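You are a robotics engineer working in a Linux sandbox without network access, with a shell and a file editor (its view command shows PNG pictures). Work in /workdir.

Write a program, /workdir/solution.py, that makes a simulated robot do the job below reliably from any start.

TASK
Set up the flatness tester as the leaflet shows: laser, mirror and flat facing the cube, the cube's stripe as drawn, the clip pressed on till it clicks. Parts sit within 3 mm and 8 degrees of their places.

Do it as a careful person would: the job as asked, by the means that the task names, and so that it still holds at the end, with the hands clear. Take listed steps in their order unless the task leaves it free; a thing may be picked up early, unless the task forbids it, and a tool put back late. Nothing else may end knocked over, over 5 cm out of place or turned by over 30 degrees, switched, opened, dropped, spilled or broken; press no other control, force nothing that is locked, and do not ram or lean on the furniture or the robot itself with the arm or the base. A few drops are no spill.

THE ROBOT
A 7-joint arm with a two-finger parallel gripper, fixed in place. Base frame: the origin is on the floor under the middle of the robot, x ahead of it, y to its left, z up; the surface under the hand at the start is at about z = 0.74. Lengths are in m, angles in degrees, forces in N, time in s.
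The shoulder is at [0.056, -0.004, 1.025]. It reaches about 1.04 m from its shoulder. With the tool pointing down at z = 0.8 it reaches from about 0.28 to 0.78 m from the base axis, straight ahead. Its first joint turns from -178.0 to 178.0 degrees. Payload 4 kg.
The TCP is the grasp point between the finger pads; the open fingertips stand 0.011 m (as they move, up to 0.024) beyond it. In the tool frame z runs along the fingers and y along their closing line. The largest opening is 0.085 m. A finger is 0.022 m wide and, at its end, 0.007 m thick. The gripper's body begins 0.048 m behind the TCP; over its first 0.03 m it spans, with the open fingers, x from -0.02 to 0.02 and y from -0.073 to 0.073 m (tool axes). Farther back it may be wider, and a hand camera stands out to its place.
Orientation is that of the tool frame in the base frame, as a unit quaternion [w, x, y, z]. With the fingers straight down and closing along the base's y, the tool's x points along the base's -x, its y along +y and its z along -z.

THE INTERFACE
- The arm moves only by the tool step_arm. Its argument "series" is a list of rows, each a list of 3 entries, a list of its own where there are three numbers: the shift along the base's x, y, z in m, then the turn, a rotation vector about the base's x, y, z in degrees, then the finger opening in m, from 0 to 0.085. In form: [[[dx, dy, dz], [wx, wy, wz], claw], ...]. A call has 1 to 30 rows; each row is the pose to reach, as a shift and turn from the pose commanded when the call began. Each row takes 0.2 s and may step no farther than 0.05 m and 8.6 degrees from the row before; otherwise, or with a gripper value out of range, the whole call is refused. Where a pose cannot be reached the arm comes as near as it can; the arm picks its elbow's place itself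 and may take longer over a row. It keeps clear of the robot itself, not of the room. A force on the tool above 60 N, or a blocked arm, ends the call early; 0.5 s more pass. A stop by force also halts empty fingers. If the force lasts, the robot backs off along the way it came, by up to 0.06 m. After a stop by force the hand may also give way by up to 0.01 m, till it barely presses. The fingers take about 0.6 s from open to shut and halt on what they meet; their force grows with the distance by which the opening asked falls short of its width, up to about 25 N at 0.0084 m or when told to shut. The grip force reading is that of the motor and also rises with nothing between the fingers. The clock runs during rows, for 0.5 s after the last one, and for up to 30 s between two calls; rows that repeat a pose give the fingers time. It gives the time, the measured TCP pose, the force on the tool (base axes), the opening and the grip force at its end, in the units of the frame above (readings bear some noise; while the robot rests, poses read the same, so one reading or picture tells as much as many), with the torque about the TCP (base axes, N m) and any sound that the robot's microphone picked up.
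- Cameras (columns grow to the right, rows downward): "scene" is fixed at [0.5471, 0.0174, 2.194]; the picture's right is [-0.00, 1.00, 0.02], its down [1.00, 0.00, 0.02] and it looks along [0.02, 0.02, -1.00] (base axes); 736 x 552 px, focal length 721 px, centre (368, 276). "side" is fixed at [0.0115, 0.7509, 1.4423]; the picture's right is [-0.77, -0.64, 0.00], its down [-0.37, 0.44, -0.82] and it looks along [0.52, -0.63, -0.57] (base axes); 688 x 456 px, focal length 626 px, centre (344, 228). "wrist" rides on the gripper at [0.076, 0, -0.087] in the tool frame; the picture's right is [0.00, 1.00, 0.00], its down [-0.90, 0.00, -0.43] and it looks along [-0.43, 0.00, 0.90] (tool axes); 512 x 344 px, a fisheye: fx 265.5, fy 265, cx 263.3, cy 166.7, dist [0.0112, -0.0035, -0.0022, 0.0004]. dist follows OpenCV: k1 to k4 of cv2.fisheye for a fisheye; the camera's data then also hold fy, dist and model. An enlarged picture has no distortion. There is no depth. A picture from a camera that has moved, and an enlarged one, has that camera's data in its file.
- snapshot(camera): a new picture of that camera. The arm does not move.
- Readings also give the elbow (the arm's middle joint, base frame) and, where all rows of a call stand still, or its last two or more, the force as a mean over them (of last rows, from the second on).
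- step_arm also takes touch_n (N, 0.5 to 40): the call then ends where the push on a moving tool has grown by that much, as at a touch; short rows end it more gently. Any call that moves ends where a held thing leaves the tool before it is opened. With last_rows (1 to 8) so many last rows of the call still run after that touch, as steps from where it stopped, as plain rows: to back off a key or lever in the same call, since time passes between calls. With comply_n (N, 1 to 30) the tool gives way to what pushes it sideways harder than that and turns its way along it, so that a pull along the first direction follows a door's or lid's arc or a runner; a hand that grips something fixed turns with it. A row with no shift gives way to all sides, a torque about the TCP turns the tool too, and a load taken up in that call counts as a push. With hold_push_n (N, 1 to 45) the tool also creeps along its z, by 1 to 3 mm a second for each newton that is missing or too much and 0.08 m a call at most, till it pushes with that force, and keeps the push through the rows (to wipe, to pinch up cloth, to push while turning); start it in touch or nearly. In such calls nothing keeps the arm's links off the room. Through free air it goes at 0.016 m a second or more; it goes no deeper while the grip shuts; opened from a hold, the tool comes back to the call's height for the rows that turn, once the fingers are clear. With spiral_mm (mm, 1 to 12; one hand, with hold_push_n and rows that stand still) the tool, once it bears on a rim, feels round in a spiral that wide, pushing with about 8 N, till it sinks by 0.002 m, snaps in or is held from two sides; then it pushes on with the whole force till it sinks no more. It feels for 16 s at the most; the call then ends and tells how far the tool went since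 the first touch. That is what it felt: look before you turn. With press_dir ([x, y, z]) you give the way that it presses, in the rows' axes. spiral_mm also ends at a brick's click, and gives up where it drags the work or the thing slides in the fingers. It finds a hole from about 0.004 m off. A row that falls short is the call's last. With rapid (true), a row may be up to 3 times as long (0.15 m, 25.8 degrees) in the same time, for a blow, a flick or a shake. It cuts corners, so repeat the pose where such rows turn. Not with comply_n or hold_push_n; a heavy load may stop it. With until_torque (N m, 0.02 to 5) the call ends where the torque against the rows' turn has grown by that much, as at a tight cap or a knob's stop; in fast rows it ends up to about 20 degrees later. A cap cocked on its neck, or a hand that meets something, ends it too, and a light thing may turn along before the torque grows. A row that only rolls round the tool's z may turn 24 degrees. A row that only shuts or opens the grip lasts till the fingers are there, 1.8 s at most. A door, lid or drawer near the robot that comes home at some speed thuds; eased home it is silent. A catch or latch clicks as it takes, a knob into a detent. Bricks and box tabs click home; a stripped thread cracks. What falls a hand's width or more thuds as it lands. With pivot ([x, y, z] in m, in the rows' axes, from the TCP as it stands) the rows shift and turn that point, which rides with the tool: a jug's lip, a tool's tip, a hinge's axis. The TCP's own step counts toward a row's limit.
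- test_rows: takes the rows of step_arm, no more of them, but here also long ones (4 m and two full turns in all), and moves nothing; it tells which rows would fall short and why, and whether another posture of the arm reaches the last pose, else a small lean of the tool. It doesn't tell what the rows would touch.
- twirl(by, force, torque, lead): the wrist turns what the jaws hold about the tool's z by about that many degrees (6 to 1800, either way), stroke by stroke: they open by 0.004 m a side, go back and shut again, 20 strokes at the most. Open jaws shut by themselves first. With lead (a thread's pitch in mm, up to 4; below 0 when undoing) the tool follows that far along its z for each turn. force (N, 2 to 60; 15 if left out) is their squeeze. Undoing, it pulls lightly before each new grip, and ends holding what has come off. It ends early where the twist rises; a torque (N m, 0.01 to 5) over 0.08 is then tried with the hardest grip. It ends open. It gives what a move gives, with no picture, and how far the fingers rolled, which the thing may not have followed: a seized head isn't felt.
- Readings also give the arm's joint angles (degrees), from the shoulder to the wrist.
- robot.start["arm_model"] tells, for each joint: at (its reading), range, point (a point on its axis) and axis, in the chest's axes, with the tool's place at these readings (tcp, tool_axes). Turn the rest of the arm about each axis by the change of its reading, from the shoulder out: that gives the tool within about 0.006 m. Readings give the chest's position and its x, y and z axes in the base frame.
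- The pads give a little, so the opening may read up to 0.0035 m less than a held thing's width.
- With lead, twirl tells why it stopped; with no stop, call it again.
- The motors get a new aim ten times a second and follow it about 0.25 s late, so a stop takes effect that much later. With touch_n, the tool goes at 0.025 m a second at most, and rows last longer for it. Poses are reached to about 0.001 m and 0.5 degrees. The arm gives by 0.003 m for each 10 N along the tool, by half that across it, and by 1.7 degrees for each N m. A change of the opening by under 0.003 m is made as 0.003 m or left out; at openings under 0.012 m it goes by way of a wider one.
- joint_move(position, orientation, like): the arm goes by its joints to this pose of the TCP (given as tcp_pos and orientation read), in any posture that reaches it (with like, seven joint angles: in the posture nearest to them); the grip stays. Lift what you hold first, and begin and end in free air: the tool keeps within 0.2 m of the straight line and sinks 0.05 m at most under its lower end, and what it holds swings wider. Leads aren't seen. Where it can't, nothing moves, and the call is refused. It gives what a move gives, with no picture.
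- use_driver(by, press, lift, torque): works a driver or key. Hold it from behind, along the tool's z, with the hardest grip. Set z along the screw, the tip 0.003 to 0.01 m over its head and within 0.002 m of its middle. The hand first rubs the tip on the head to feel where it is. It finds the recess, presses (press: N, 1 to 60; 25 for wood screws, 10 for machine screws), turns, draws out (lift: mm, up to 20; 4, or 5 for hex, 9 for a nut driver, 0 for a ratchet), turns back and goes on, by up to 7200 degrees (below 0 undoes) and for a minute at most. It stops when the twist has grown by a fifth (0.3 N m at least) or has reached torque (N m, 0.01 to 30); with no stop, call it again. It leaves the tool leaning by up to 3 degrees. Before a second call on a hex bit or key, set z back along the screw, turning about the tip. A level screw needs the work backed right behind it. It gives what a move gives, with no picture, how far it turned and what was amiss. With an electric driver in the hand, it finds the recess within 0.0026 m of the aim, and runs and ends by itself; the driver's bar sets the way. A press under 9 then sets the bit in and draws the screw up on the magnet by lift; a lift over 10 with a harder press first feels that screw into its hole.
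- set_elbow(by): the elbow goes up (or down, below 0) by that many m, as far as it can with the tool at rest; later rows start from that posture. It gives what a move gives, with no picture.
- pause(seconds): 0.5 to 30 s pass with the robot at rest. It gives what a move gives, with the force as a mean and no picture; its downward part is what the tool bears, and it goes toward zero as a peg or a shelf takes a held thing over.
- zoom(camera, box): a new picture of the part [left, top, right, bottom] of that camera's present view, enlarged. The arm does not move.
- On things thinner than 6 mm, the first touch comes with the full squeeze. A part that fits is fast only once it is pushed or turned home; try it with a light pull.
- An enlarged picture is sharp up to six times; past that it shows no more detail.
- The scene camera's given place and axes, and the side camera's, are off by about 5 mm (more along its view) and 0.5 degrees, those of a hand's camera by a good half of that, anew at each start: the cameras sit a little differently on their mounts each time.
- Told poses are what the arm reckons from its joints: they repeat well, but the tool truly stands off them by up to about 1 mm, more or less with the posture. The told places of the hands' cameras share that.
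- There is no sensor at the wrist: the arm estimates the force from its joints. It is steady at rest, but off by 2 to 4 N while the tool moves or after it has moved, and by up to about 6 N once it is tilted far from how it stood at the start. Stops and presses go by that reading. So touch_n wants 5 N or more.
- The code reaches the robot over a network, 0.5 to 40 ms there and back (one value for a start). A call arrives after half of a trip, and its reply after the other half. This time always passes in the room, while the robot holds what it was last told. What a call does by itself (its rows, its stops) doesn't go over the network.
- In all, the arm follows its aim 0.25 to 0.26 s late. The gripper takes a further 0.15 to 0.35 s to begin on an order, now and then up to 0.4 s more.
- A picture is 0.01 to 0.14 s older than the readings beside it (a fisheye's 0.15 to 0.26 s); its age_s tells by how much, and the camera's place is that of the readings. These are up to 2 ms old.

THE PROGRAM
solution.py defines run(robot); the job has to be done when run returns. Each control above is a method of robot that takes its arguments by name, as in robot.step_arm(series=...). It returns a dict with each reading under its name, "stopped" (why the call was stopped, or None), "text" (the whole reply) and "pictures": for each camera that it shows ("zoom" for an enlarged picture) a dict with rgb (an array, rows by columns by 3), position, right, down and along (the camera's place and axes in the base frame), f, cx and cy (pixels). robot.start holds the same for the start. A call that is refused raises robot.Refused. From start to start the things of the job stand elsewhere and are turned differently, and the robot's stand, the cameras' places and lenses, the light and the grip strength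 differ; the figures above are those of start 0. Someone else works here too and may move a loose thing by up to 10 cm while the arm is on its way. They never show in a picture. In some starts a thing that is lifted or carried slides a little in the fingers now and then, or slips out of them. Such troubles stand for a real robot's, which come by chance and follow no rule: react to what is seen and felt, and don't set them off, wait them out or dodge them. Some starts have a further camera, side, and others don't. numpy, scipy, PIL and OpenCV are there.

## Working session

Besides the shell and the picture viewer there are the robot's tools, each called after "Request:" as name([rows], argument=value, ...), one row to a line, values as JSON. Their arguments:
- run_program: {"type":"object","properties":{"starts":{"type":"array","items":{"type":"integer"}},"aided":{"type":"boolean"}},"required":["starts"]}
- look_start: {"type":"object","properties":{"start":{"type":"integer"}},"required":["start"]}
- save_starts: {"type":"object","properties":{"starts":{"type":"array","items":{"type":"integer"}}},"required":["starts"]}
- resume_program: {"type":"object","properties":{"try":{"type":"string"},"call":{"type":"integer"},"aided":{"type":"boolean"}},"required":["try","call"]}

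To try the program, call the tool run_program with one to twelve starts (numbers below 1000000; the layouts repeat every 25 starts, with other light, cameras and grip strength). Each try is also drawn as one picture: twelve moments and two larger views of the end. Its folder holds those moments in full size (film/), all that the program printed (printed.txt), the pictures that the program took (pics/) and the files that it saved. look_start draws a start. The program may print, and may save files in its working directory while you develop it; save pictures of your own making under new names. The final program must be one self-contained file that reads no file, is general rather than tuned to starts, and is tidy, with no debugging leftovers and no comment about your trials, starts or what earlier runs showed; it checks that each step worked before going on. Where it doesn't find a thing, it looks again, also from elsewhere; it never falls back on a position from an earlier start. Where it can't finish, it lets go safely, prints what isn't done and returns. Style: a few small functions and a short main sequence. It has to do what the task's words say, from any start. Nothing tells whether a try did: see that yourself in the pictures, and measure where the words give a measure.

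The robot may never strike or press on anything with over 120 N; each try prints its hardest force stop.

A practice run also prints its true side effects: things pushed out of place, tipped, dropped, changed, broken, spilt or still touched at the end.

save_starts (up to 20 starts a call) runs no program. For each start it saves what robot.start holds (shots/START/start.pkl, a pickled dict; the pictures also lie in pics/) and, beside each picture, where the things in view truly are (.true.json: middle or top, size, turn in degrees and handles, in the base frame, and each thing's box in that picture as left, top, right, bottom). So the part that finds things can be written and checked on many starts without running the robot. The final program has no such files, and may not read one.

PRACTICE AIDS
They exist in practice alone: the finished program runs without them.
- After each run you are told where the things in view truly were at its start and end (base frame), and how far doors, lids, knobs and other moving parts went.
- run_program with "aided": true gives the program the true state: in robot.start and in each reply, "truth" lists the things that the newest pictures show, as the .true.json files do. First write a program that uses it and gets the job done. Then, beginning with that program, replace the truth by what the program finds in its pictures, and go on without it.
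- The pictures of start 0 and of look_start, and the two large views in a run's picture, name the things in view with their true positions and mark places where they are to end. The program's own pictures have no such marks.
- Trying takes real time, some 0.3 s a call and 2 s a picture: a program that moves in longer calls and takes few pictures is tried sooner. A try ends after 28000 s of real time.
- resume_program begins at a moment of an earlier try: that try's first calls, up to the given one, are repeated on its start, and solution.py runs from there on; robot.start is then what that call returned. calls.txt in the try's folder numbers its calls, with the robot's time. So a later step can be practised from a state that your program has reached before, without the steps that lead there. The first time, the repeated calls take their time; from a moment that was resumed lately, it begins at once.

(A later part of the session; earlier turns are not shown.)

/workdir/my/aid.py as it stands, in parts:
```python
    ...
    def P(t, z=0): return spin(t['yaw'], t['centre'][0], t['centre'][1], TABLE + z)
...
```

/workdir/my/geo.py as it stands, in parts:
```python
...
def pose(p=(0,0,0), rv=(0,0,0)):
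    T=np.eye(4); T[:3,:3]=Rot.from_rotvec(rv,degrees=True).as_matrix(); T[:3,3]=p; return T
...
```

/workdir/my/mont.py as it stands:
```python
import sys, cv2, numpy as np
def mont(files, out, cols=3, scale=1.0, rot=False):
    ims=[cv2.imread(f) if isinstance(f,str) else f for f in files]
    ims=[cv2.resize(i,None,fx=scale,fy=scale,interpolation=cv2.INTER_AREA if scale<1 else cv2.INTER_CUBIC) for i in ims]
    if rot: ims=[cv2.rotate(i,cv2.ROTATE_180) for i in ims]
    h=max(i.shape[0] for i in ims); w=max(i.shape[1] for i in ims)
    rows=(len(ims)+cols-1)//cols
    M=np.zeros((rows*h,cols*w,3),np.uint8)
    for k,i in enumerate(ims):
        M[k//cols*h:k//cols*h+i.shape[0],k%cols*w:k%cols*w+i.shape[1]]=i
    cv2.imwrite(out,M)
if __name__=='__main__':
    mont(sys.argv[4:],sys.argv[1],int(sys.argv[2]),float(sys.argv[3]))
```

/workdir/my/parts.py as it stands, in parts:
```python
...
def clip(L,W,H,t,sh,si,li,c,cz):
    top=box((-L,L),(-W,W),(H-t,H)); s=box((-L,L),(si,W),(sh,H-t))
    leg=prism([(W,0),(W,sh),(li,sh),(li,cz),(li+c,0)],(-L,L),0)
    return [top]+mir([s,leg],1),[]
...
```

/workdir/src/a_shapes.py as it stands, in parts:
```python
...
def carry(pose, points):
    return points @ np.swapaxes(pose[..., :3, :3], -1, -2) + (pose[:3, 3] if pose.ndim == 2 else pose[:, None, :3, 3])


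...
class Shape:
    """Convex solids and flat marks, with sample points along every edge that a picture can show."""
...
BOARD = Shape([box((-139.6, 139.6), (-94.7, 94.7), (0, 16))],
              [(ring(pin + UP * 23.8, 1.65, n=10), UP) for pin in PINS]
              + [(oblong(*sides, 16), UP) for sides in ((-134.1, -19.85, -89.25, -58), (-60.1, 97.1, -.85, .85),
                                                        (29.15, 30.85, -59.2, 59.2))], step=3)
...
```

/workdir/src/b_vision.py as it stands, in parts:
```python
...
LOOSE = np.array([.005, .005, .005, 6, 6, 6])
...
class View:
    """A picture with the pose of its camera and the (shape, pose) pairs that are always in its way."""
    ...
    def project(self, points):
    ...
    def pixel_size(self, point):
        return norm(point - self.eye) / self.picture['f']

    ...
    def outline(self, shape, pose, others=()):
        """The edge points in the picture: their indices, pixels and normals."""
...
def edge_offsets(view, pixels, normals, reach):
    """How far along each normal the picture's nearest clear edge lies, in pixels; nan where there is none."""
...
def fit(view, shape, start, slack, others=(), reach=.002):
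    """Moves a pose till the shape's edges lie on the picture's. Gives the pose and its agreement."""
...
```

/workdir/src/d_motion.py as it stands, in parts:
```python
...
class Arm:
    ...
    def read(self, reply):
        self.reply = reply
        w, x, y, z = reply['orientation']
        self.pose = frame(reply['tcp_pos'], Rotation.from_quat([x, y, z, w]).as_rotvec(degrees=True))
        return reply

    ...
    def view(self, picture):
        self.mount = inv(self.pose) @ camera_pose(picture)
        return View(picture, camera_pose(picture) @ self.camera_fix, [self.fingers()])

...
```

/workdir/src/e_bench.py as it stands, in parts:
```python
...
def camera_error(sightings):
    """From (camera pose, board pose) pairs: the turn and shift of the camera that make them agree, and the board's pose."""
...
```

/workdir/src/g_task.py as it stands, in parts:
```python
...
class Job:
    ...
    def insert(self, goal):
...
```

Request:
run_program(starts=[0], aided=true)

```text
start 0: the program ran to its end; ended at 140 s after 87 calls; force stops 0; side effects: ft cube is still touched; picture: runs/007_start0/film.png
truly, at the start (base frame, m): breadboard middle [0.466, 0.089, 0.752], turned 149.0 degrees; slotted holder middle [0.395, -0.151, 0.757], turned 130.0 degrees; gold flat middle [0.573, -0.115, 0.768], turned -86.0 degrees; slotted holder middle [0.696, 0.024, 0.757], turned 72.0 degrees; blue lens middle [0.61, -0.112, 0.768], turned -86.0 degrees; slotted holder middle [0.556, -0.193, 0.757], turned -87.0 degrees; white screen middle [0.648, -0.11, 0.768], turned -86.0 degrees; slotted holder middle [0.739, -0.191, 0.757], turned -45.0 degrees; green mirror middle [0.686, -0.107, 0.768], turned -86.0 degrees; cube seat middle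 [0.681, 0.112, 0.753], turned -77.0 degrees; splitter cube middle [0.673, 0.305, 0.752], turned -22.0 degrees; laser cradle middle [0.589, 0.315, 0.756], turned -68.0 degrees; laser middle [0.652, 0.48, 0.752], turned 48.0 degrees; laser clip middle [0.515, 0.318, 0.749], turned 153.0 degrees; slotted block middle [0.629, -0.111, 0.749], turned -86.0 degrees
truly, at the end (base frame, m): breadboard middle [0.466, 0.089, 0.752], turned 149.0 degrees; slotted holder middle [0.395, -0.151, 0.757], turned 130.0 degrees; gold flat middle [0.573, -0.115, 0.768], turned -86.0 degrees; slotted holder middle [0.696, 0.024, 0.757], turned 72.0 degrees; blue lens middle [0.61, -0.112, 0.768], turned -86.0 degrees; slotted holder middle [0.556, -0.193, 0.757], turned -87.0 degrees; white screen middle [0.648, -0.11, 0.768], turned -86.0 degrees; slotted holder middle [0.739, -0.191, 0.757], turned -45.0 degrees; green mirror middle [0.686, -0.107, 0.768], turned -86.0 degrees; cube seat middle [0.44, 0.104, 0.769], turned -31.0 degrees; splitter cube middle [0.438, 0.103, 0.821], turned -30.0 degrees; laser cradle middle [0.549, 0.038, 0.772], turned 149.0 degrees; laser middle [0.652, 0.48, 0.752], turned 48.0 degrees; laser clip middle [0.515, 0.318, 0.749], turned 153.0 degrees; slotted block middle [0.629, -0.111, 0.749], turned -86.0 degrees; blue plug middle [0.433, 0.463, 0.747], turned 0.0 degrees
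 CUBE score 0.96 [671.6 304.8 739.4] [-21.5   0.1   0.5] moved [-1.4 -0.3 -0.6] [ 0.5 -0.1  0.5]
[ 178]  plan cube axis 0 costs 0.6 [('0.0', np.float64(0.0), [68.0, -0.0, 0.0]), ('0.2', np.float64(0.0), [59.0, 0.0, 0.0])] tcp [ 0.   0.  34.6] [437.9 102.5 774. ] [-30.9   0.   -0.1] (True,)
[ 178] PICK cube
[ 180]    mv3 [669.  293.5 827.4] [-110    0    0] e [-0.3  0.2  0. ] 0.0 F [1.5, -1.5, 2.0] w35.2 J [28 62  8 44 -8 75 48] t123   ['mean force: [1.51, -1.46, 2.02]', "joints allow a turn about the tool's z of: [240.0, -140.0]"]
[ 184]    mv27 [671.5 304.5 804.6] [69 -1  0] e [-0.1 -0.   0.6] 0.2 F [-0.2, -0.1, -0.2] w35.2 J [  38   67   40   43  -38   78 -123] t129   ["joints allow a turn about the tool's z of: [50.0, -320.0]"]
[ 187]    mv7 [672.1 305.2 778.2] [68  0  0] e [0.5 0.7 0.2] 0.3 F [0.8, -0.2, -0.5] w35.2 J [  38   70   39   44  -38   76 -123] t131 {'touch_n': 10}  ["joints allow a turn about the tool's z of: [60.0, -320.0]"]
[ 188]    mv2 [671.  303.8 774. ] [68 -1  0] e [-0.6 -0.7 -0. ] 0.3 F [2.3, -0.2, -0.3] w35.2 J [  38   69   39   45  -38   74 -122] t132   ["joints allow a turn about the tool's z of: [60.0, -320.0]"]
[ 189]    mv2 [672.1 304.9 772.8] [68  0  0] e [ 0.5  0.4 -1.2] 0.2 F [1.6, -1.2, 0.1] w35.2 J [  38   70   39   44  -38   75 -123] t133   ["joints allow a turn about the tool's z of: [60.0, -320.0]"]
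[ 189]    mv2 [672.1 304.9 774.5] [68  0  0] e [0.5 0.4 0.5] 0.2 F [1.9, -1.4, 0.1] w35.2 J [  38   70   39   44  -38   76 -123] t133   ["joints allow a turn about the tool's z of: [60.0, -320.0]"]
[ 191]    mv3 [672.2 304.9 774.6] [68  0  0] e [0.1 0.  0.1] 0.0 F [1.9, -1.4, 0.2] w24.8 J [  38   70   39   44  -38   76 -123] t135   ['mean force: [1.85, -1.33, 0.14]', "joints allow a turn about the tool's z of: [60.0, -320.0]"]
[ 195]    mv5 [671.8 304.2 799.5] [68  0  0] e [-0.4 -0.7 -0.1] 0.0 F [1.2, -0.1, -1.3] w24.8 J [  38   68   39   43  -37   78 -123] t136   ["joints allow a turn about the tool's z of: [60.0, -320.0]"]
[ 195] INSERT
[ 201]    mv12 [438.1 102.6 842.9] [59  0  0] e [-0.4 -0.2 -0.1] 0.4 F [1.8, -0.6, 0.2] w24.8 J [  48   33   46  115  -34   46 -102] t139   ["joints allow a turn about the tool's z of: [100.0, -360.0]"]
[ 202]  fit#15 measure_held CUBE score 0.80 [437.9 102.5 806.7] [-30.1  -0.7  -1.2] moved [ 0.3  0.6 -1.2] [-1.3  0.2  0.5]
[ 202]  fit#16 line_up SEAT score 0.24 [438.2 102.3 754.6] [-31.    0.   -0.1] moved [ 0.4 -0.2  0.2] [ 0.   0.  -0.1]
[ 202] TROUBLE the seat is not where it was seen
```

```bash
cd /workdir; sed -i "s/ extra = \[l for l in R\['text'\].split('\\\\n') if l.split(':')\[0\] not in (/ extra = [l for l in R['text'].split('\\\\n') if l.split(':')[0] not in ('mean force', \"joints allow a turn about the tool's z of\", /" my/dbg.py; grep -c "joints allow" my/dbg.py; sed 's/ *\[[^[]*joints allow.*//' runs/007_start0/printed.txt | cut -c1-210 | head -100
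```

```text
1
[   6] clock: 7.7
tcp_pos: [0.2598, 0.2602, 1.0286]
orientation: [-0.084, 0.902, 0.374, 0.2]
force: [2.9, 0.7, 3.1]
wrist_torque: [0.09, 0.39, -0.12]
grip_width: 0.0851
finger_force: 0.2
joint angles: [22.8, -13.2, -26.0, 125.2, -6.0, 41.8, -0.7]
elbow: [-0.0289, -0.044, 1.4339]
chest position: [-0.0, -0.0, 1.0249]
chest axes: [[1.0, 0.0, 0.0], [0.0, 1.0, 0.0], [0.0, 0.0, 1.0]]
[   8]    mv3 [ 259.8  260.3 1028.7] [-135   25    0] e [-0.3  0.2 -0.3] 0.2 F [2.9, 0.7, 3.2] w85.1 J [ 23 -13 -26 125  -6  42  -1] t8
[  13]    mv10 [ 367.4   31.2 1029.7] [-175   25    0] e [ 0.9 -0.9  0.7] 0.4 F [2.2, 2.9, 2.3] w85.1 J [  4 -15  -2 128   0  43  -1] t11
[  17]    mv10 [ 300.7 -210.8 1028.9] [145  25   0] e [-0.7  0.2 -0.1] 0.3 F [2.3, -0.3, 0.8] w85.1 J [-15 -16  23 128   6  42   0] t14
[  21]    mv6 [ 373.8 -312.7 1028.9] [140  25   0] e [ 0.1  0.9 -0.1] 0.4 F [1.9, 0.3, 0.5] w85.1 J [-16   4  33 112  -8  40  13] t15
[  25]    mv9 [ 477.9 -101.8 1028.9] [168  25   0] e [ 0.7 -0.4 -0.1] 0.2 F [1.6, 0.1, 0.7] w85.1 J [  1   2  16 114  -3  40   5] t18
[  29]    mv10 [ 463.5  151.  1029.2] [-162   25    0] e [-0.5  0.2  0.2] 0.1 F [2.9, 0.0, -0.1] w85.1 J [ 19   2  -3 113   2  40  -5] t20
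[  33]    mv10 [ 326.4  362.2 1028.9] [-132   25    0] e [-0.1 -0.4 -0.1] 0.4 F [2.9, 0.5, 1.8] w85.1 J [ 38   6 -20 110   9  40 -15] t23
[  37]    mv7 [ 444.1  444.  1025.5] [-135   35    0] e [0.3 0.2 0.4] 0.4 F [3.5, 0.3, 2.1] w85.1 J [ 42  19 -12  99  16  29 -18] t25
[  41]    mv9 [ 568.7  264.7 1024.8] [-155   35    0] e [-0.1 -0.6 -0.3] 0.3 F [2.7, 0.4, 2.8] w85.1 J [ 23  17  -7 102   9  27 -10] t27
[  45]    mv9 [ 625.3   55.  1025.5] [-175   35    0] e [0.  0.3 0.4] 0.2 F [3.6, 1.5, 2.8] w85.1 J [  4  16  -2 103   3  26  -3] t30
[  48]    mv9 [ 606.  -162.7 1024.5] [165  35   0] e [-0.3 -0.3 -0.6] 0.2 F [2.9, 1.2, 1.0] w85.1 J [-15  16   3 103  -5  26   6] t32
[  51]    mv9 [ 514.8 -359.6 1025.4] [145  35   0] e [0.7 0.4 0.3] 0.1 F [1.8, 1.1, 0.3] w85.1 J [-34  17   7 101 -12  28  15] t35
[  53] CALIBRATE
[  59]    mv23 [442.6 219.2 886.3] [100  40   0] e [-0.6  0.9  0.5] 0.2 F [0.8, -1.5, -0.4] w85.1 J [ 87  77  92  86 -37  86 -81] t40
[  60]  fit#1 calibrate BOARD score 0.97 [462.9  84.5 739. ] [148.4  -0.5   0.2] moved [-3.1 -4.5 -1. ] [ 0.1  0.5 -0.6]
[  63]    mv8 [364.9 172.9 885.6] [139  40   0] e [-0.5 -0.5 -0.2] 0.4 F [3.1, -0.8, 1.1] w85.1 J [110  46  72 127  -6  33 -82] t44
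[  64]  fit#2 calibrate BOARD score 0.96 [466.2  83.8 739.6] [148.3   0.2   0.2] moved [ 0.2 -5.1 -0.4] [-0.3 -0.  -0.7]
[  68]    mv17 [487.7  92.3 937.7] [-170  -10    0] e [ 0.8 -0.4  0.5] 0.3 F [1.1, -0.2, -1.6] w85.1 J [ 27  31  24  88 -12  73   9] t48
[  70]  fit#3 calibrate BOARD score 0.97 [466.6  86.1 736.7] [148.8   0.6   0. ] moved [ 0.5 -2.8 -3.3] [-0.3 -0.5 -0.2]
[  73]    mv17 [399.8 -24.5 884.9] [-120   40    0] e [-0.5  0.2 -0.9] 0.3 F [2.5, 0.9, 2.2] w85.1 J [-66  30 -36 129 -41  36 129] t52
[  74]  fit#4 calibrate BOARD score 0.60 [470.1  90.3 739.1] [148.4  -1.   -0.5] moved [ 4.2  1.1 -0.9] [ 1.   0.6 -0.6]
[  76]    mv9 [511.2 -34.  885.8] [-70  40   0] e [ 0.3  0.4 -0. ] 0.2 F [2.0, -0.1, 1.5] w85.1 J [-39  52 -31  78  -8  79 127] t55
[  78]  fit#5 calibrate BOARD score 0.96 [465.5  92.5 740. ] [148.3   0.2  -0.4] moved [-0.6  3.5  0. ] [ 0.3 -0.4 -0.7]
[  78] fix [-0.4  2.8 -1.6] [-0.5 -0.3 -0.1] board [464.8  88.3 740. ] [149.   0.   0.]
[  78] INSTALL cradle
[  79]  plan cradle axis 0 costs 1.1 [('0.0', np.float64(0.0), [-158.0, 5.0, 0.0]), ('0.0', np.float64(0.0), [59.0, 5.0, 0.0])] tcp [ 0.  -1.8 36.6] [548.8  37.8 756. ] [149.   0.   0.] (True,)
[  84]    mv24 [590.3 314.2 831.3] [-160  -10    0] e [ 0.2 -1.2 -0.4] 0.3 F [0.5, -0.1, 0.0] w85.1 J [ 35  62  17  46 -16  84  -3] t61
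[  86]  fit#6 inspect CRADLE score 0.82 [587.4 314.7 740.1] [-67.9   0.1   0.1] moved [-1.7 -0.3  0.1] [ 0.2 -0.   0.1]
[  86]  plan cradle axis 0 costs 1.1 [('0.0', np.float64(0.0), [-158.0, 5.0, -0.0]), ('0.0', np.float64(0.0), [59.0, 5.0, 0.0])] tcp [ 0.  -1.8 36.6] [548.8  37.8 756. ] [149.   0.   0.] (True,)
[  86] PICK cradle
[  88]    mv3 [590.2 314.3 831.6] [-160  -10    0] e [-0.1  0.1  0.3] 0.1 F [0.3, -0.4, 0.0] w48.1 J [ 35  62  17  46 -16  84  -3] t64   ['mean force:
[  90]    mv6 [585.1 314.3 807.2] [-158    5    0] e [-0.5  0.4  0.5] 0.2 F [1.0, -0.1, -0.2] w48.5 J [ 40  51  16  74 -15  52   2] t65
[  92]    mv7 [585.9 314.1 780.9] [-158    5    0] e [0.3 0.2 0.2] 0.1 F [1.8, 0.2, 0.5] w48.1 J [ 39  53  16  75 -16  48   2] t67 {'touch_n': 10}
[  94]    mv2 [585.4 314.2 776.7] [-158    5    0] e [-0.2  0.3  0. ] 0.4 F [1.5, -0.5, 1.0] w48.1 J [ 40  54  16  75 -16  49   2] t68
[  95]    mv2 [585.9 313.5 776.3] [-158    5    0] e [ 0.3 -0.4 -0.4] 0.1 F [1.4, -1.1, 0.6] w48.5 J [ 39  54  16  75 -17  48   3] t69
[  96]    mv2 [585.7 313.6 776.1] [-158    5    0] e [ 0.1 -0.3 -0.6] 0.1 F [1.4, -1.1, 0.6] w48.5 J [ 39  54  16  75 -17  48   3] t70
[  98]    mv3 [585.8 313.5 776.1] [-158    5    0] e [ 0.1 -0.1  0. ] 0.1 F [1.3, -0.9, 0.5] w38.1 J [ 39  54  16  75 -17  48   2] t71   ['mean force:
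[ 101]    mv5 [585.9 313.9 801.6] [-158    5    0] e [0.1 0.4 0.5] 0.0 F [0.4, 0.6, -2.5] w38.1 J [ 40  51  16  74 -16  51   2] t73
[ 101] INSERT
[ 111]    mv23 [548.8  39.7 828.1] [59  5  0] e [-0.7  0.2  0.1] 0.2 F [3.1, -0.6, -2.3] w38.1 J [ 38  50  55  93 -40  62 -93] t78
[ 113]  fit#7 measure_held CRADLE score 0.74 [545.8  35.6 792.2] [149.2  -0.3  -0.2] moved [-2.3 -2.4  0.1] [0.3 0.1 0.1]
[ 113]  fit#8 line_up BOARD score 0.81 [464.3  87.8 739.9] [149.1  -0.    0. ] moved [-0.6 -0.5 -0.1] [0.  0.  0.1]
[ 115]    mv3 [551.8  42.  803.7] [59  5  0] e [ 0.5  0.2 -0.2] 0.3 F [2.3, -1.9, -0.6] w38.1 J [ 38  53  54  93 -42  59 -93] t79
[ 117]    mv2 [551.8  42.1 803.9] [59  5  0] e [0.5 0.3 0. ] 0.3 F [2.3, -1.9, -0.5] w38.1 J [ 38  53  54  93 -42  59 -93] t80
[ 118]    mv2 [551.   41.1 803.8] [59  5  0] e [-0.3 -0.7 -0.1] 0.3 F [2.3, -1.1, -0.5] w38.1 J [ 38  53  54  94 -42  59 -93] t81
[ 121]    mv8 [551.5  41.4 792.4] [59  6  0] e [ 0.2 -0.4  1. ] 0.3 F [4.1, -1.3, 0.1] w38.1 J [ 37  54  53  94 -42  58 -93] t83 {'touch_n': 8}
[ 121] RELEASE
[ 123]    mv3 [550.9  42.3 791.6] [59  6  0] e [-0.6  0.9 -0.8] 0.5 F [2.5, -0.2, -0.4] w49.6 J [ 38  54  53  94 -43  58 -93] t85   ['mean force:
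[ 125]    mv5 [551.2  42.  821.8] [59  6  0] e [ 0.3 -0.3  0.2] 0.0 F [1.0, -0.5, -0.8] w49.6 J [ 38  51  55  92 -40  62 -94] t86
[ 127]    mv6 [547.3  36.1 847.9] [ 60 -10   0] e [-0.6  0.1 -0.3] 0.5 F [2.6, -1.2, 0.9] w49.2 J [ 29  41  49 102 -50  56 -77] t88
[ 128]  fit#9 inspect CRADLE score 0.88 [548.9  37.  756.3] [148.9   0.   -0. ] moved [ 0.4 -0.1 -0.2] [ 0.1 -0.2 -0.4]
[ 128] INSTALL seat
[ 129]  plan seat axis 0 costs 0.6 [('0.0', np.float64(0.0), [-167.0, -5.0, 0.0]), ('0.0', np.float64(0.0), [-121.0, -5.0, -0.0])] tcp [ 0.   2.  35.9] [438.5 103.2 755.9] [-30.9   0.   -0. ] (True,)
[ 135]    mv20 [683.  112.4 828.3] [-170  -10    0] e [ 0.8  0.2 -0.4] 0.2 F [-0.3, -0.4, 0.9] w49.2 J [ 16  65  22  39 -19  88   7] t94
[ 137]  fit#10 inspect SEAT score 0.84 [678.5 112.1 738.9] [-76.4   0.1   0.3] moved [-2.5  0.1 -1.1] [ 0.2 -0.2  0.6]
[ 137]  plan seat axis 0 costs 0.6 [('0.0', np.float64(0.0), [-166.0, -5.0, -0.0]), ('0.0', np.float64(0.0), [-121.0, -5.0, -0.0])] tcp [ 0.   2.  35.9] [438.5 103.2 755.9] [-30.9   0.   -0. ] (True,)
[ 137] PICK seat
[ 139]    mv3 [683.  112.4 828.6] [-170  -10    0] e [0.  0.  0.3] 0.1 F [-0.2, -0.3, 0.9] w46.2 J [ 16  65  22  39 -19  88   7] t96   ['mean force:
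[ 140]    mv4 [680.1 111.3 805.3] [-166   -4    0] e [-0.3 -1.2  0.6] 0.5 F [1.9, 0.7, 1.7] w46.2 J [ 19  61  23  54 -20  73  14] t97
[ 142]    mv7 [680.1 113.2 778.1] [-167   -5    0] e [-0.3  0.7 -0.6] 0.3 F [2.6, -0.3, 0.2] w46.2 J [ 19  63  23  53 -21  72  14] t99 {'touch_n': 10}
[ 143]    mv2 [680.5 112.8 774.5] [-167   -5    0] e [ 0.1  0.3 -0.2] 0.4 F [1.6, 0.1, -0.1] w46.2 J [ 19  64  22  54 -21  71  14] t100
[ 145]    mv2 [680.5 112.  775.7] [-167   -5    0] e [ 0.1 -0.5  1. ] 0.3 F [1.7, -0.6, -1.3] w46.2 J [ 19  63  23  54 -21  71  14] t101
[ 146]    mv2 [680.4 112.6 774. ] [-166   -5    0] e [ 0.   0.1 -0.7] 0.3 F [2.8, -0.7, -0.7] w46.2 J [ 19  63  23  54 -21  71  14] t102
[ 148]    mv3 [680.7 112.5 774.4] [-166   -5    0] e [ 0.3 -0.1  0.4] 0.0 F [2.9, -0.7, -1.0] w35.9 J [ 19  63  23  54 -21  71  14] t103   ['mean force:
[ 150]    mv5 [680.7 112.9 798.8] [-166   -5    0] e [ 0.   0.4 -0.6] 0.0 F [1.0, 0.3, -1.6] w35.9 J [ 19  62  23  53 -20  74  14] t105
[ 150] INSERT
[ 154]    mv10 [439.4 104.8 827.7] [-121   -5    0] e [-0.1 -0.2  0.6] 0.3 F [2.2, -0.3, -1.5] w35.9 J [ 28  32  14 111  -6  42  48] t107
[ 156]  fit#11 measure_held SEAT score 0.81 [436.9 103.2 791.8] [-30.4   0.1  -0.1] moved [-1.5  0.1 -0.7] [-0.3 -0.   0.6]
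[ 156]  fit#12 line_up BOARD score 0.52 [464.4  86.9 738.5] [149.1   0.   -0. ] moved [ 0.2 -0.9 -1.4] [ 0. -0. -0.]
[ 158]    mv3 [441.5 103.9 801.8] [-121   -5    0] e [ 0.3  0.1 -0.5] 0.1 F [1.1, -0.6, 0.6] w35.9 J [ 27  35  13 112  -7  38  49] t109
[ 159]    mv2 [441.4 104.1 802.7] [-121   -5    0] e [0.2 0.3 0.4] 0.1 F [0.6, -1.1, 0.5] w35.9 J [ 27  35  13 112  -7  38  49] t109
[ 161]    mv2 [441.1 104.1 802.4] [-121   -5    0] e [-0.1  0.3  0.1] 0.1 F [0.8, -0.3, 0.2] w35.9 J [ 27  35  13 112  -7  38  49] t110
[ 165]    mv8 [440.5 103.4 790.8] [-121   -5    0] e [-0.7 -0.4  1. ] 0.2 F [-0.8, -1.5, 1.7] w35.9 J [ 26  36  13 112  -7  36  49] t112 {'touch_n': 8}
[ 165] RELEASE
[ 167]    mv3 [440.5 103.4 790.8] [-121   -5    0] e [0. 0. 0.] 0.2 F [1.5, -1.9, -0.5] w47.4 J [ 26  36  13 112  -7  36  49] t114   ['mean force:
[ 169]    mv5 [441.2 103.7 820.1] [-121   -5    0] e [ 0.7  0.3 -0.7] 0.0 F [1.0, -1.3, -0.8] w47.7 J [ 27  33  13 111  -6  41  48] t116
[ 170]    mv3 [437.8 102.4 842.9] [-120  -10    0] e [-0.9 -0.5 -0.8] 0.4 F [0.5, 0.5, -1.4] w47.4 J [ 31  32  16 107  -2  49  44] t117
[ 172]  fit#13 inspect SEAT score 0.76 [437.8 102.5 754.5] [-30.9   0.   -0.1] moved [-0.2  0.7 -0.5] [ 0.   0.1 -0.1]
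[ 172] INSTALL cube
[ 173]  plan cube axis 0 costs 0.6 [('0.0', np.float64(0.0), [-112.0, -0.0, 0.0]), ('0.2', np.float64(0.0), [-121.0, -0.0, -0.0])] tcp [ 0.   0.  34.6] [437.9 102.5 774. ] [-30.9   0.   -0.1] (True,)
[ 176]    mv11 [669.3 293.3 827.4] [-110    0    0] e [ 0.4 -0.4 -0.1] 0.1 F [1.5, -1.5, 2.0] w47.4 J [28 62  8 43 -8 75 48] t121
[ 178]  fit#14 inspect CUBE score 0.96 [671.6 304.8 739.4] [-21.5   0.1   0.5] moved [-1.4 -0.3 -0.6] [ 0.5 -0.1  0.5]
[ 178]  plan cube axis 0 costs 0.6 [('0.0', np.float64(0.0), [68.0, -0.0, 0.0]), ('0.2', np.float64(0.0), [59.0, 0.0, 0.0])] tcp [ 0.   0.  34.6] [437.9 102.5 774. ] [-30.9   0.   -0.1] (True,)
[ 178] PICK cube
[ 180]    mv3 [669.  293.5 827.4] [-110    0    0] e [-0.3  0.2  0. ] 0.0 F [1.5, -1.5, 2.0] w35.2 J [28 62  8 44 -8 75 48] t123   ['mean force:
[ 184]    mv27 [671.5 304.5 804.6] [69 -1  0] e [-0.1 -0.   0.6] 0.2 F [-0.2, -0.1, -0.2] w35.2 J [  38   67   40   43  -38   78 -123] t129
[ 187]    mv7 [672.1 305.2 778.2] [68  0  0] e [0.5 0.7 0.2] 0.3 F [0.8, -0.2, -0.5] w35.2 J [  38   70   39   44  -38   76 -123] t131 {'touch_n': 10}
[ 188]    mv2 [671.  303.8 774. ] [68 -1  0] e [-0.6 -0.7 -0. ] 0.3 F [2.3, -0.2, -0.3] w35.2 J [  38   69   39   45  -38   74 -122] t132
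[ 189]    mv2 [672.1 304.9 772.8] [68  0  0] e [ 0.5  0.4 -1.2] 0.2 F [1.6, -1.2, 0.1] w35.2 J [  38   70   39   44  -38   75 -123] t133
```

```bash
cd /workdir/runs/007_start0; python3 ../../my/mont.py ../../my/m1.png 3 0.8 f004* f007* f008* f012* f015* f016*; grep -o 'err \[[^]]*\]' ../006_start0/printed.txt | tr -d '[]' | awk '{a+=$2*$2;b+=$3*$3;c+=$4*$4;n++}END{print sqrt(a/n),sqrt(b/n),sqrt(c/n),n}'; grep -o ' e \[[^]]*\]' printed.txt | tr -d '[]' | awk '{a+=$2*$2;b+=$3*$3;c+=$4*$4;n++}END{print sqrt(a/n),sqrt(b/n),sqrt(c/n),n}'
```

```text
8.90834 12.7474 1.94258 55
0.433627 0.467992 0.480266 61
```

View /workdir/my/m1.png

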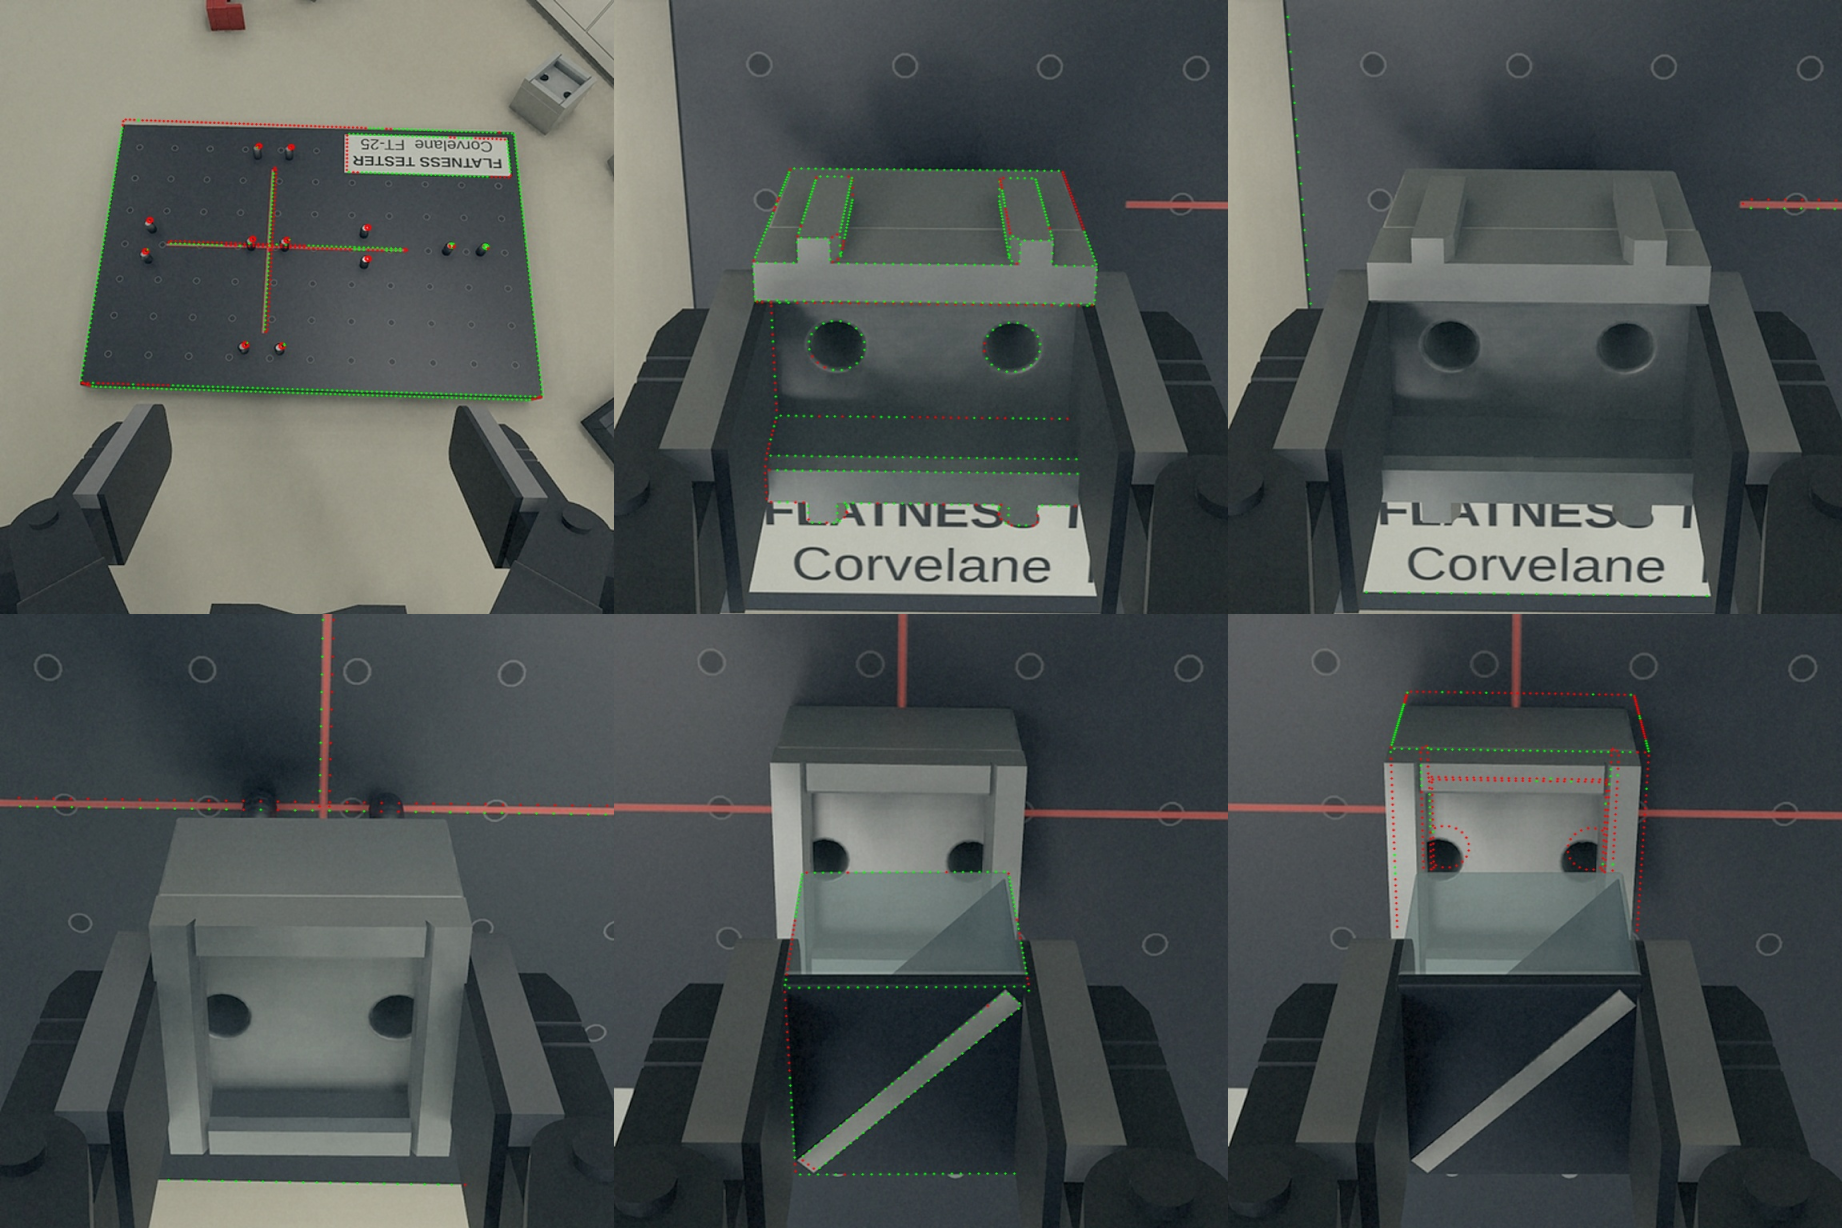

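```bash
cd /workdir; cat > my/lib.py <<'E'
import pickle,sys,time,json,glob
exec(''.join(open(f).read() for f in sorted(glob.glob('/workdir/src/*.py'))))
np.set_printoptions(precision=2, suppress=True, linewidth=200)
def ps(P): return '%s %s' % (np.round(P[:3, 3] * 1000, 1), np.round(Rotation.from_matrix(P[:3, :3]).as_euler('ZYX', degrees=True), 2))
def load(p): return pickle.load(open(p,'rb'))
def view_of(f):
    return View(f['pic'],f['cam'],[(Shape([s*1000 for s in sol],step=50),p) for sol,p in f['blinds']])
def others_of(f): return [(globals()[n],p) for n,p in f['others'] if n]
def draw(view, shape, pose, others=(), k=1.5):
    im = cv2.resize(np.ascontiguousarray(view.rgb[..., ::-1]), None, fx=k, fy=k, interpolation=cv2.INTER_CUBIC)
    im = np.clip(255 * (im / 255.) ** .7, 0, 255).astype(np.uint8)
    seen, px, n = view.outline(shape, pose, others)
    ok = np.abs(edge_offsets(view, px, n, 3)) < max(.8, .00017 / view.pixel_size(pose[:3, 3]))
    for p, o in zip(px, ok): cv2.circle(im, tuple(np.rint(((p + .5) * k - .5) * 16).astype(int)), 14, (0, 255, 0) if o else (0, 0, 255), -1, cv2.LINE_AA, 4)
    return im
sys.path.insert(0,'/workdir/my')
from mont import mont
E
cat > my/t3.py <<'E'
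exec(open('/workdir/my/lib.py').read())
import re
E=np.array([[float(x) for x in m.split()] for m in re.findall(r'err \[([^]]*)\]',open('/workdir/runs/006_start0/printed.txt').read())])
E=E[abs(E).max(1)<3]; print(E.std(0),E.mean(0),abs(E).max(0))
print(ps(load('/workdir/my/D0.pkl')))
F=load('/workdir/runs/007_start0/fits.pkl')
S=[]; acc=0
for f in F[:5]:
    v=view_of(f); p,s=fit(v,BOARD,f['pose'],2*LOOSE,reach=.007); print(s,ps(p)); S.append((v.pose,p))
    g=np.dstack(np.mgrid[-100:100:.2,-145:145:.2][::-1]); P=np.concatenate([g,np.full(g.shape[:2]+(1,),16)],2)/1000
    acc=acc+cv2.remap(v.rgb,v.project(carry(p,P)).astype(np.float32),None,cv2.INTER_CUBIC).astype(float)/5
fix,b=camera_error(S); print(ps(fix),ps(b))
g=acc.mean(2); g=g-cv2.GaussianBlur(g,(0,0),12)
k=np.hypot(*np.mgrid[-20:21,-20:21])*.2; k=np.exp(-((k-2.1)/.4)**2); k-=k.mean()
r=cv2.filter2D(g,-1,k); pk=np.argwhere((r==ndimage.maximum_filter(r,40))&(r>np.median(r[r==ndimage.maximum_filter(r,60)])*.6))
xy=pk[:,::-1]*.2-(145,100)
for row in range(-4,5): print([tuple(np.round(p,1).tolist()) for p in xy[np.argsort(xy[:,0])] if abs(p[1]-25*row)<12.5][:14])
f=F[7]; v=view_of(f)
g=np.dstack(np.mgrid[-50:50:.05,-140:-50:.05][::-1]); P=np.concatenate([g,np.full(g.shape[:2]+(1,),16)],2)/1000
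im=cv2.remap(v.rgb,v.project(carry(f['pose'],P)).astype(np.float32),None,cv2.INTER_CUBIC).astype(float).mean(2)
k=np.hypot(*np.mgrid[-70:71,-70:71])*.05; kk=np.exp(-((k-2.1)/.2)**2); kk-=kk.mean()
r=cv2.filter2D(im,-1,kk)
for cx,cy in ((-100,25),(-75,25),(-125,25)):
    j,i=int((cx+140)/.05),int((cy+50)/.05); w=r[i-80:i+80,j-80:j+80]; a,c=np.unravel_index(w.argmax(),w.shape); i+=a-80; j+=c-80
    w=im[i-70:i+71,j-70:j+71]; print(j*.05-140,i*.05-50,[ (round(q,1),int(w[abs(k-q)<.05].mean())) for q in np.arange(1.4,2.8,.1).tolist()])
E
python3 my/t3.py
```

```text
[0.36 0.39 0.38] [-0.21  0.    0.15] [1.  1.4 1.1]
[-0.   2.  -3.3] [-0.32 -0.4  -0.43]
0.9717791411042945 [462.9  84.5 739. ] [148.4   -0.54   0.16]
0.9390070921985816 [466.3  83.8 739.6] [148.32   0.17   0.26]
0.9712121212121212 [466.6  86.1 736.7] [148.83   0.59   0.01]
0.878345498783455 [468.7  90.5 738.8] [148.39   0.24  -0.04]
0.9610027855153204 [465.5  92.5 740. ] [148.32   0.18  -0.42]
[ 0.2  2.8 -1.8] [-0.23 -0.47 -0.13] [464.6  88.3 740. ] [148.71   0.     0.  ]
[(-141.8, -89.8), (-132.8, -97.0), (-113.8, -97.0), (-104.2, -97.0), (-98.8, -97.0), (-89.2, -97.0), (-78.2, -97.0), (-73.2, -97.0), (-58.2, -97.0), (-52.6, -97.0), (-45.8, -97.0), (-33.6, -97.0), (-8.6, -97.2), (-1.6, -97.2)]
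[(-142.0, -76.4), (-142.0, -65.8), (-141.8, -80.8), (-131.8, -79.8), (-131.8, -86.8), (-131.4, -68.0), (-125.6, -79.8), (-124.4, -68.0), (-123.8, -86.8), (-119.0, -81.6), (-118.0, -74.4), (-117.4, -67.8), (-115.2, -87.2), (-111.6, -72.6)]
[(-142.0, -49.4), (-142.0, -57.2), (-135.2, -44.8), (-131.8, -60.4), (-125.0, -50.0), (-110.2, -53.6), (-104.0, -61.0), (-100.0, -50.0), (-85.2, -53.6), (-75.2, -50.0), (-64.4, -61.0), (-59.0, -53.6), (-50.2, -50.0), (-36.4, -53.6)]
[(-142.0, -37.2), (-142.0, -29.8), (-142.0, -17.8), (-125.0, -25.0), (-100.0, -25.0), (-75.2, -25.0), (-50.2, -25.0), (-32.6, -15.6), (-25.2, -25.0), (0.0, -25.0), (25.0, -25.0), (28.4, -16.6), (28.4, -34.4), (50.0, -25.0)]
[(-142.0, 11.0), (-142.0, -0.8), (-142.0, -11.0), (-125.0, 0.2), (-115.6, 2.0), (-110.4, -3.4), (-100.0, 0.2), (-92.8, 1.8), (-87.4, -3.6), (-75.2, 0.2), (-58.0, 1.8), (-46.4, 1.6), (-39.8, -1.6), (-38.0, -9.0)]
[(-142.0, 19.8), (-142.0, 36.6), (-142.0, 25.6), (-125.0, 25.2), (-100.0, 25.2), (-75.2, 25.2), (-50.2, 25.2), (-37.8, 13.6), (-30.2, 15.6), (-25.2, 25.2), (0.0, 25.2), (25.0, 25.2), (28.4, 37.0), (50.0, 25.2)]
[(-142.0, 44.0), (-142.0, 53.4), (-142.0, 62.0), (-125.0, 50.2), (-100.0, 50.2), (-75.2, 50.2), (-50.2, 50.2), (-25.2, 50.2), (-0.2, 50.0), (24.8, 50.2), (28.2, 57.0), (50.0, 50.2), (75.0, 50.0), (100.0, 50.0)]
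[(-142.0, 79.0), (-142.0, 68.4), (-125.2, 75.4), (-100.0, 75.4), (-75.2, 75.4), (-50.2, 75.4), (-25.2, 75.4), (-0.2, 75.4), (15.6, 74.4), (24.8, 75.4), (38.2, 74.8), (50.0, 75.4), (75.0, 75.4), (100.0, 75.4)]
[(-142.0, 90.4), (-135.2, 90.2), (-133.6, 97.0), (-123.6, 97.2), (-102.6, 97.2), (-98.2, 97.2), (-92.6, 97.2), (-84.2, 97.2), (-74.6, 97.2), (-59.4, 97.2), (-54.4, 97.2), (-45.0, 97.2), (-27.6, 97.2), (-21.4, 97.2)]
-100.5 25.0 [(1.4, 33), (1.5, 32), (1.6, 33), (1.7, 40), (1.8, 52), (1.9, 64), (2.0, 70), (2.1, 67), (2.2, 56), (2.3, 45), (2.4, 40), (2.5, 39), (2.6, 40), (2.7, 40)]
-75.64999999999999 25.0 [(1.4, 30), (1.5, 29), (1.6, 30), (1.7, 37), (1.8, 50), (1.9, 62), (2.0, 68), (2.1, 63), (2.2, 51), (2.3, 38), (2.4, 33), (2.5, 32), (2.6, 34), (2.7, 34)]
-125.5 25.0 [(1.4, 37), (1.5, 36), (1.6, 37), (1.7, 43), (1.8, 54), (1.9, 66), (2.0, 74), (2.1, 73), (2.2, 65), (2.3, 55), (2.4, 49), (2.5, 48), (2.6, 49), (2.7, 50)]
```

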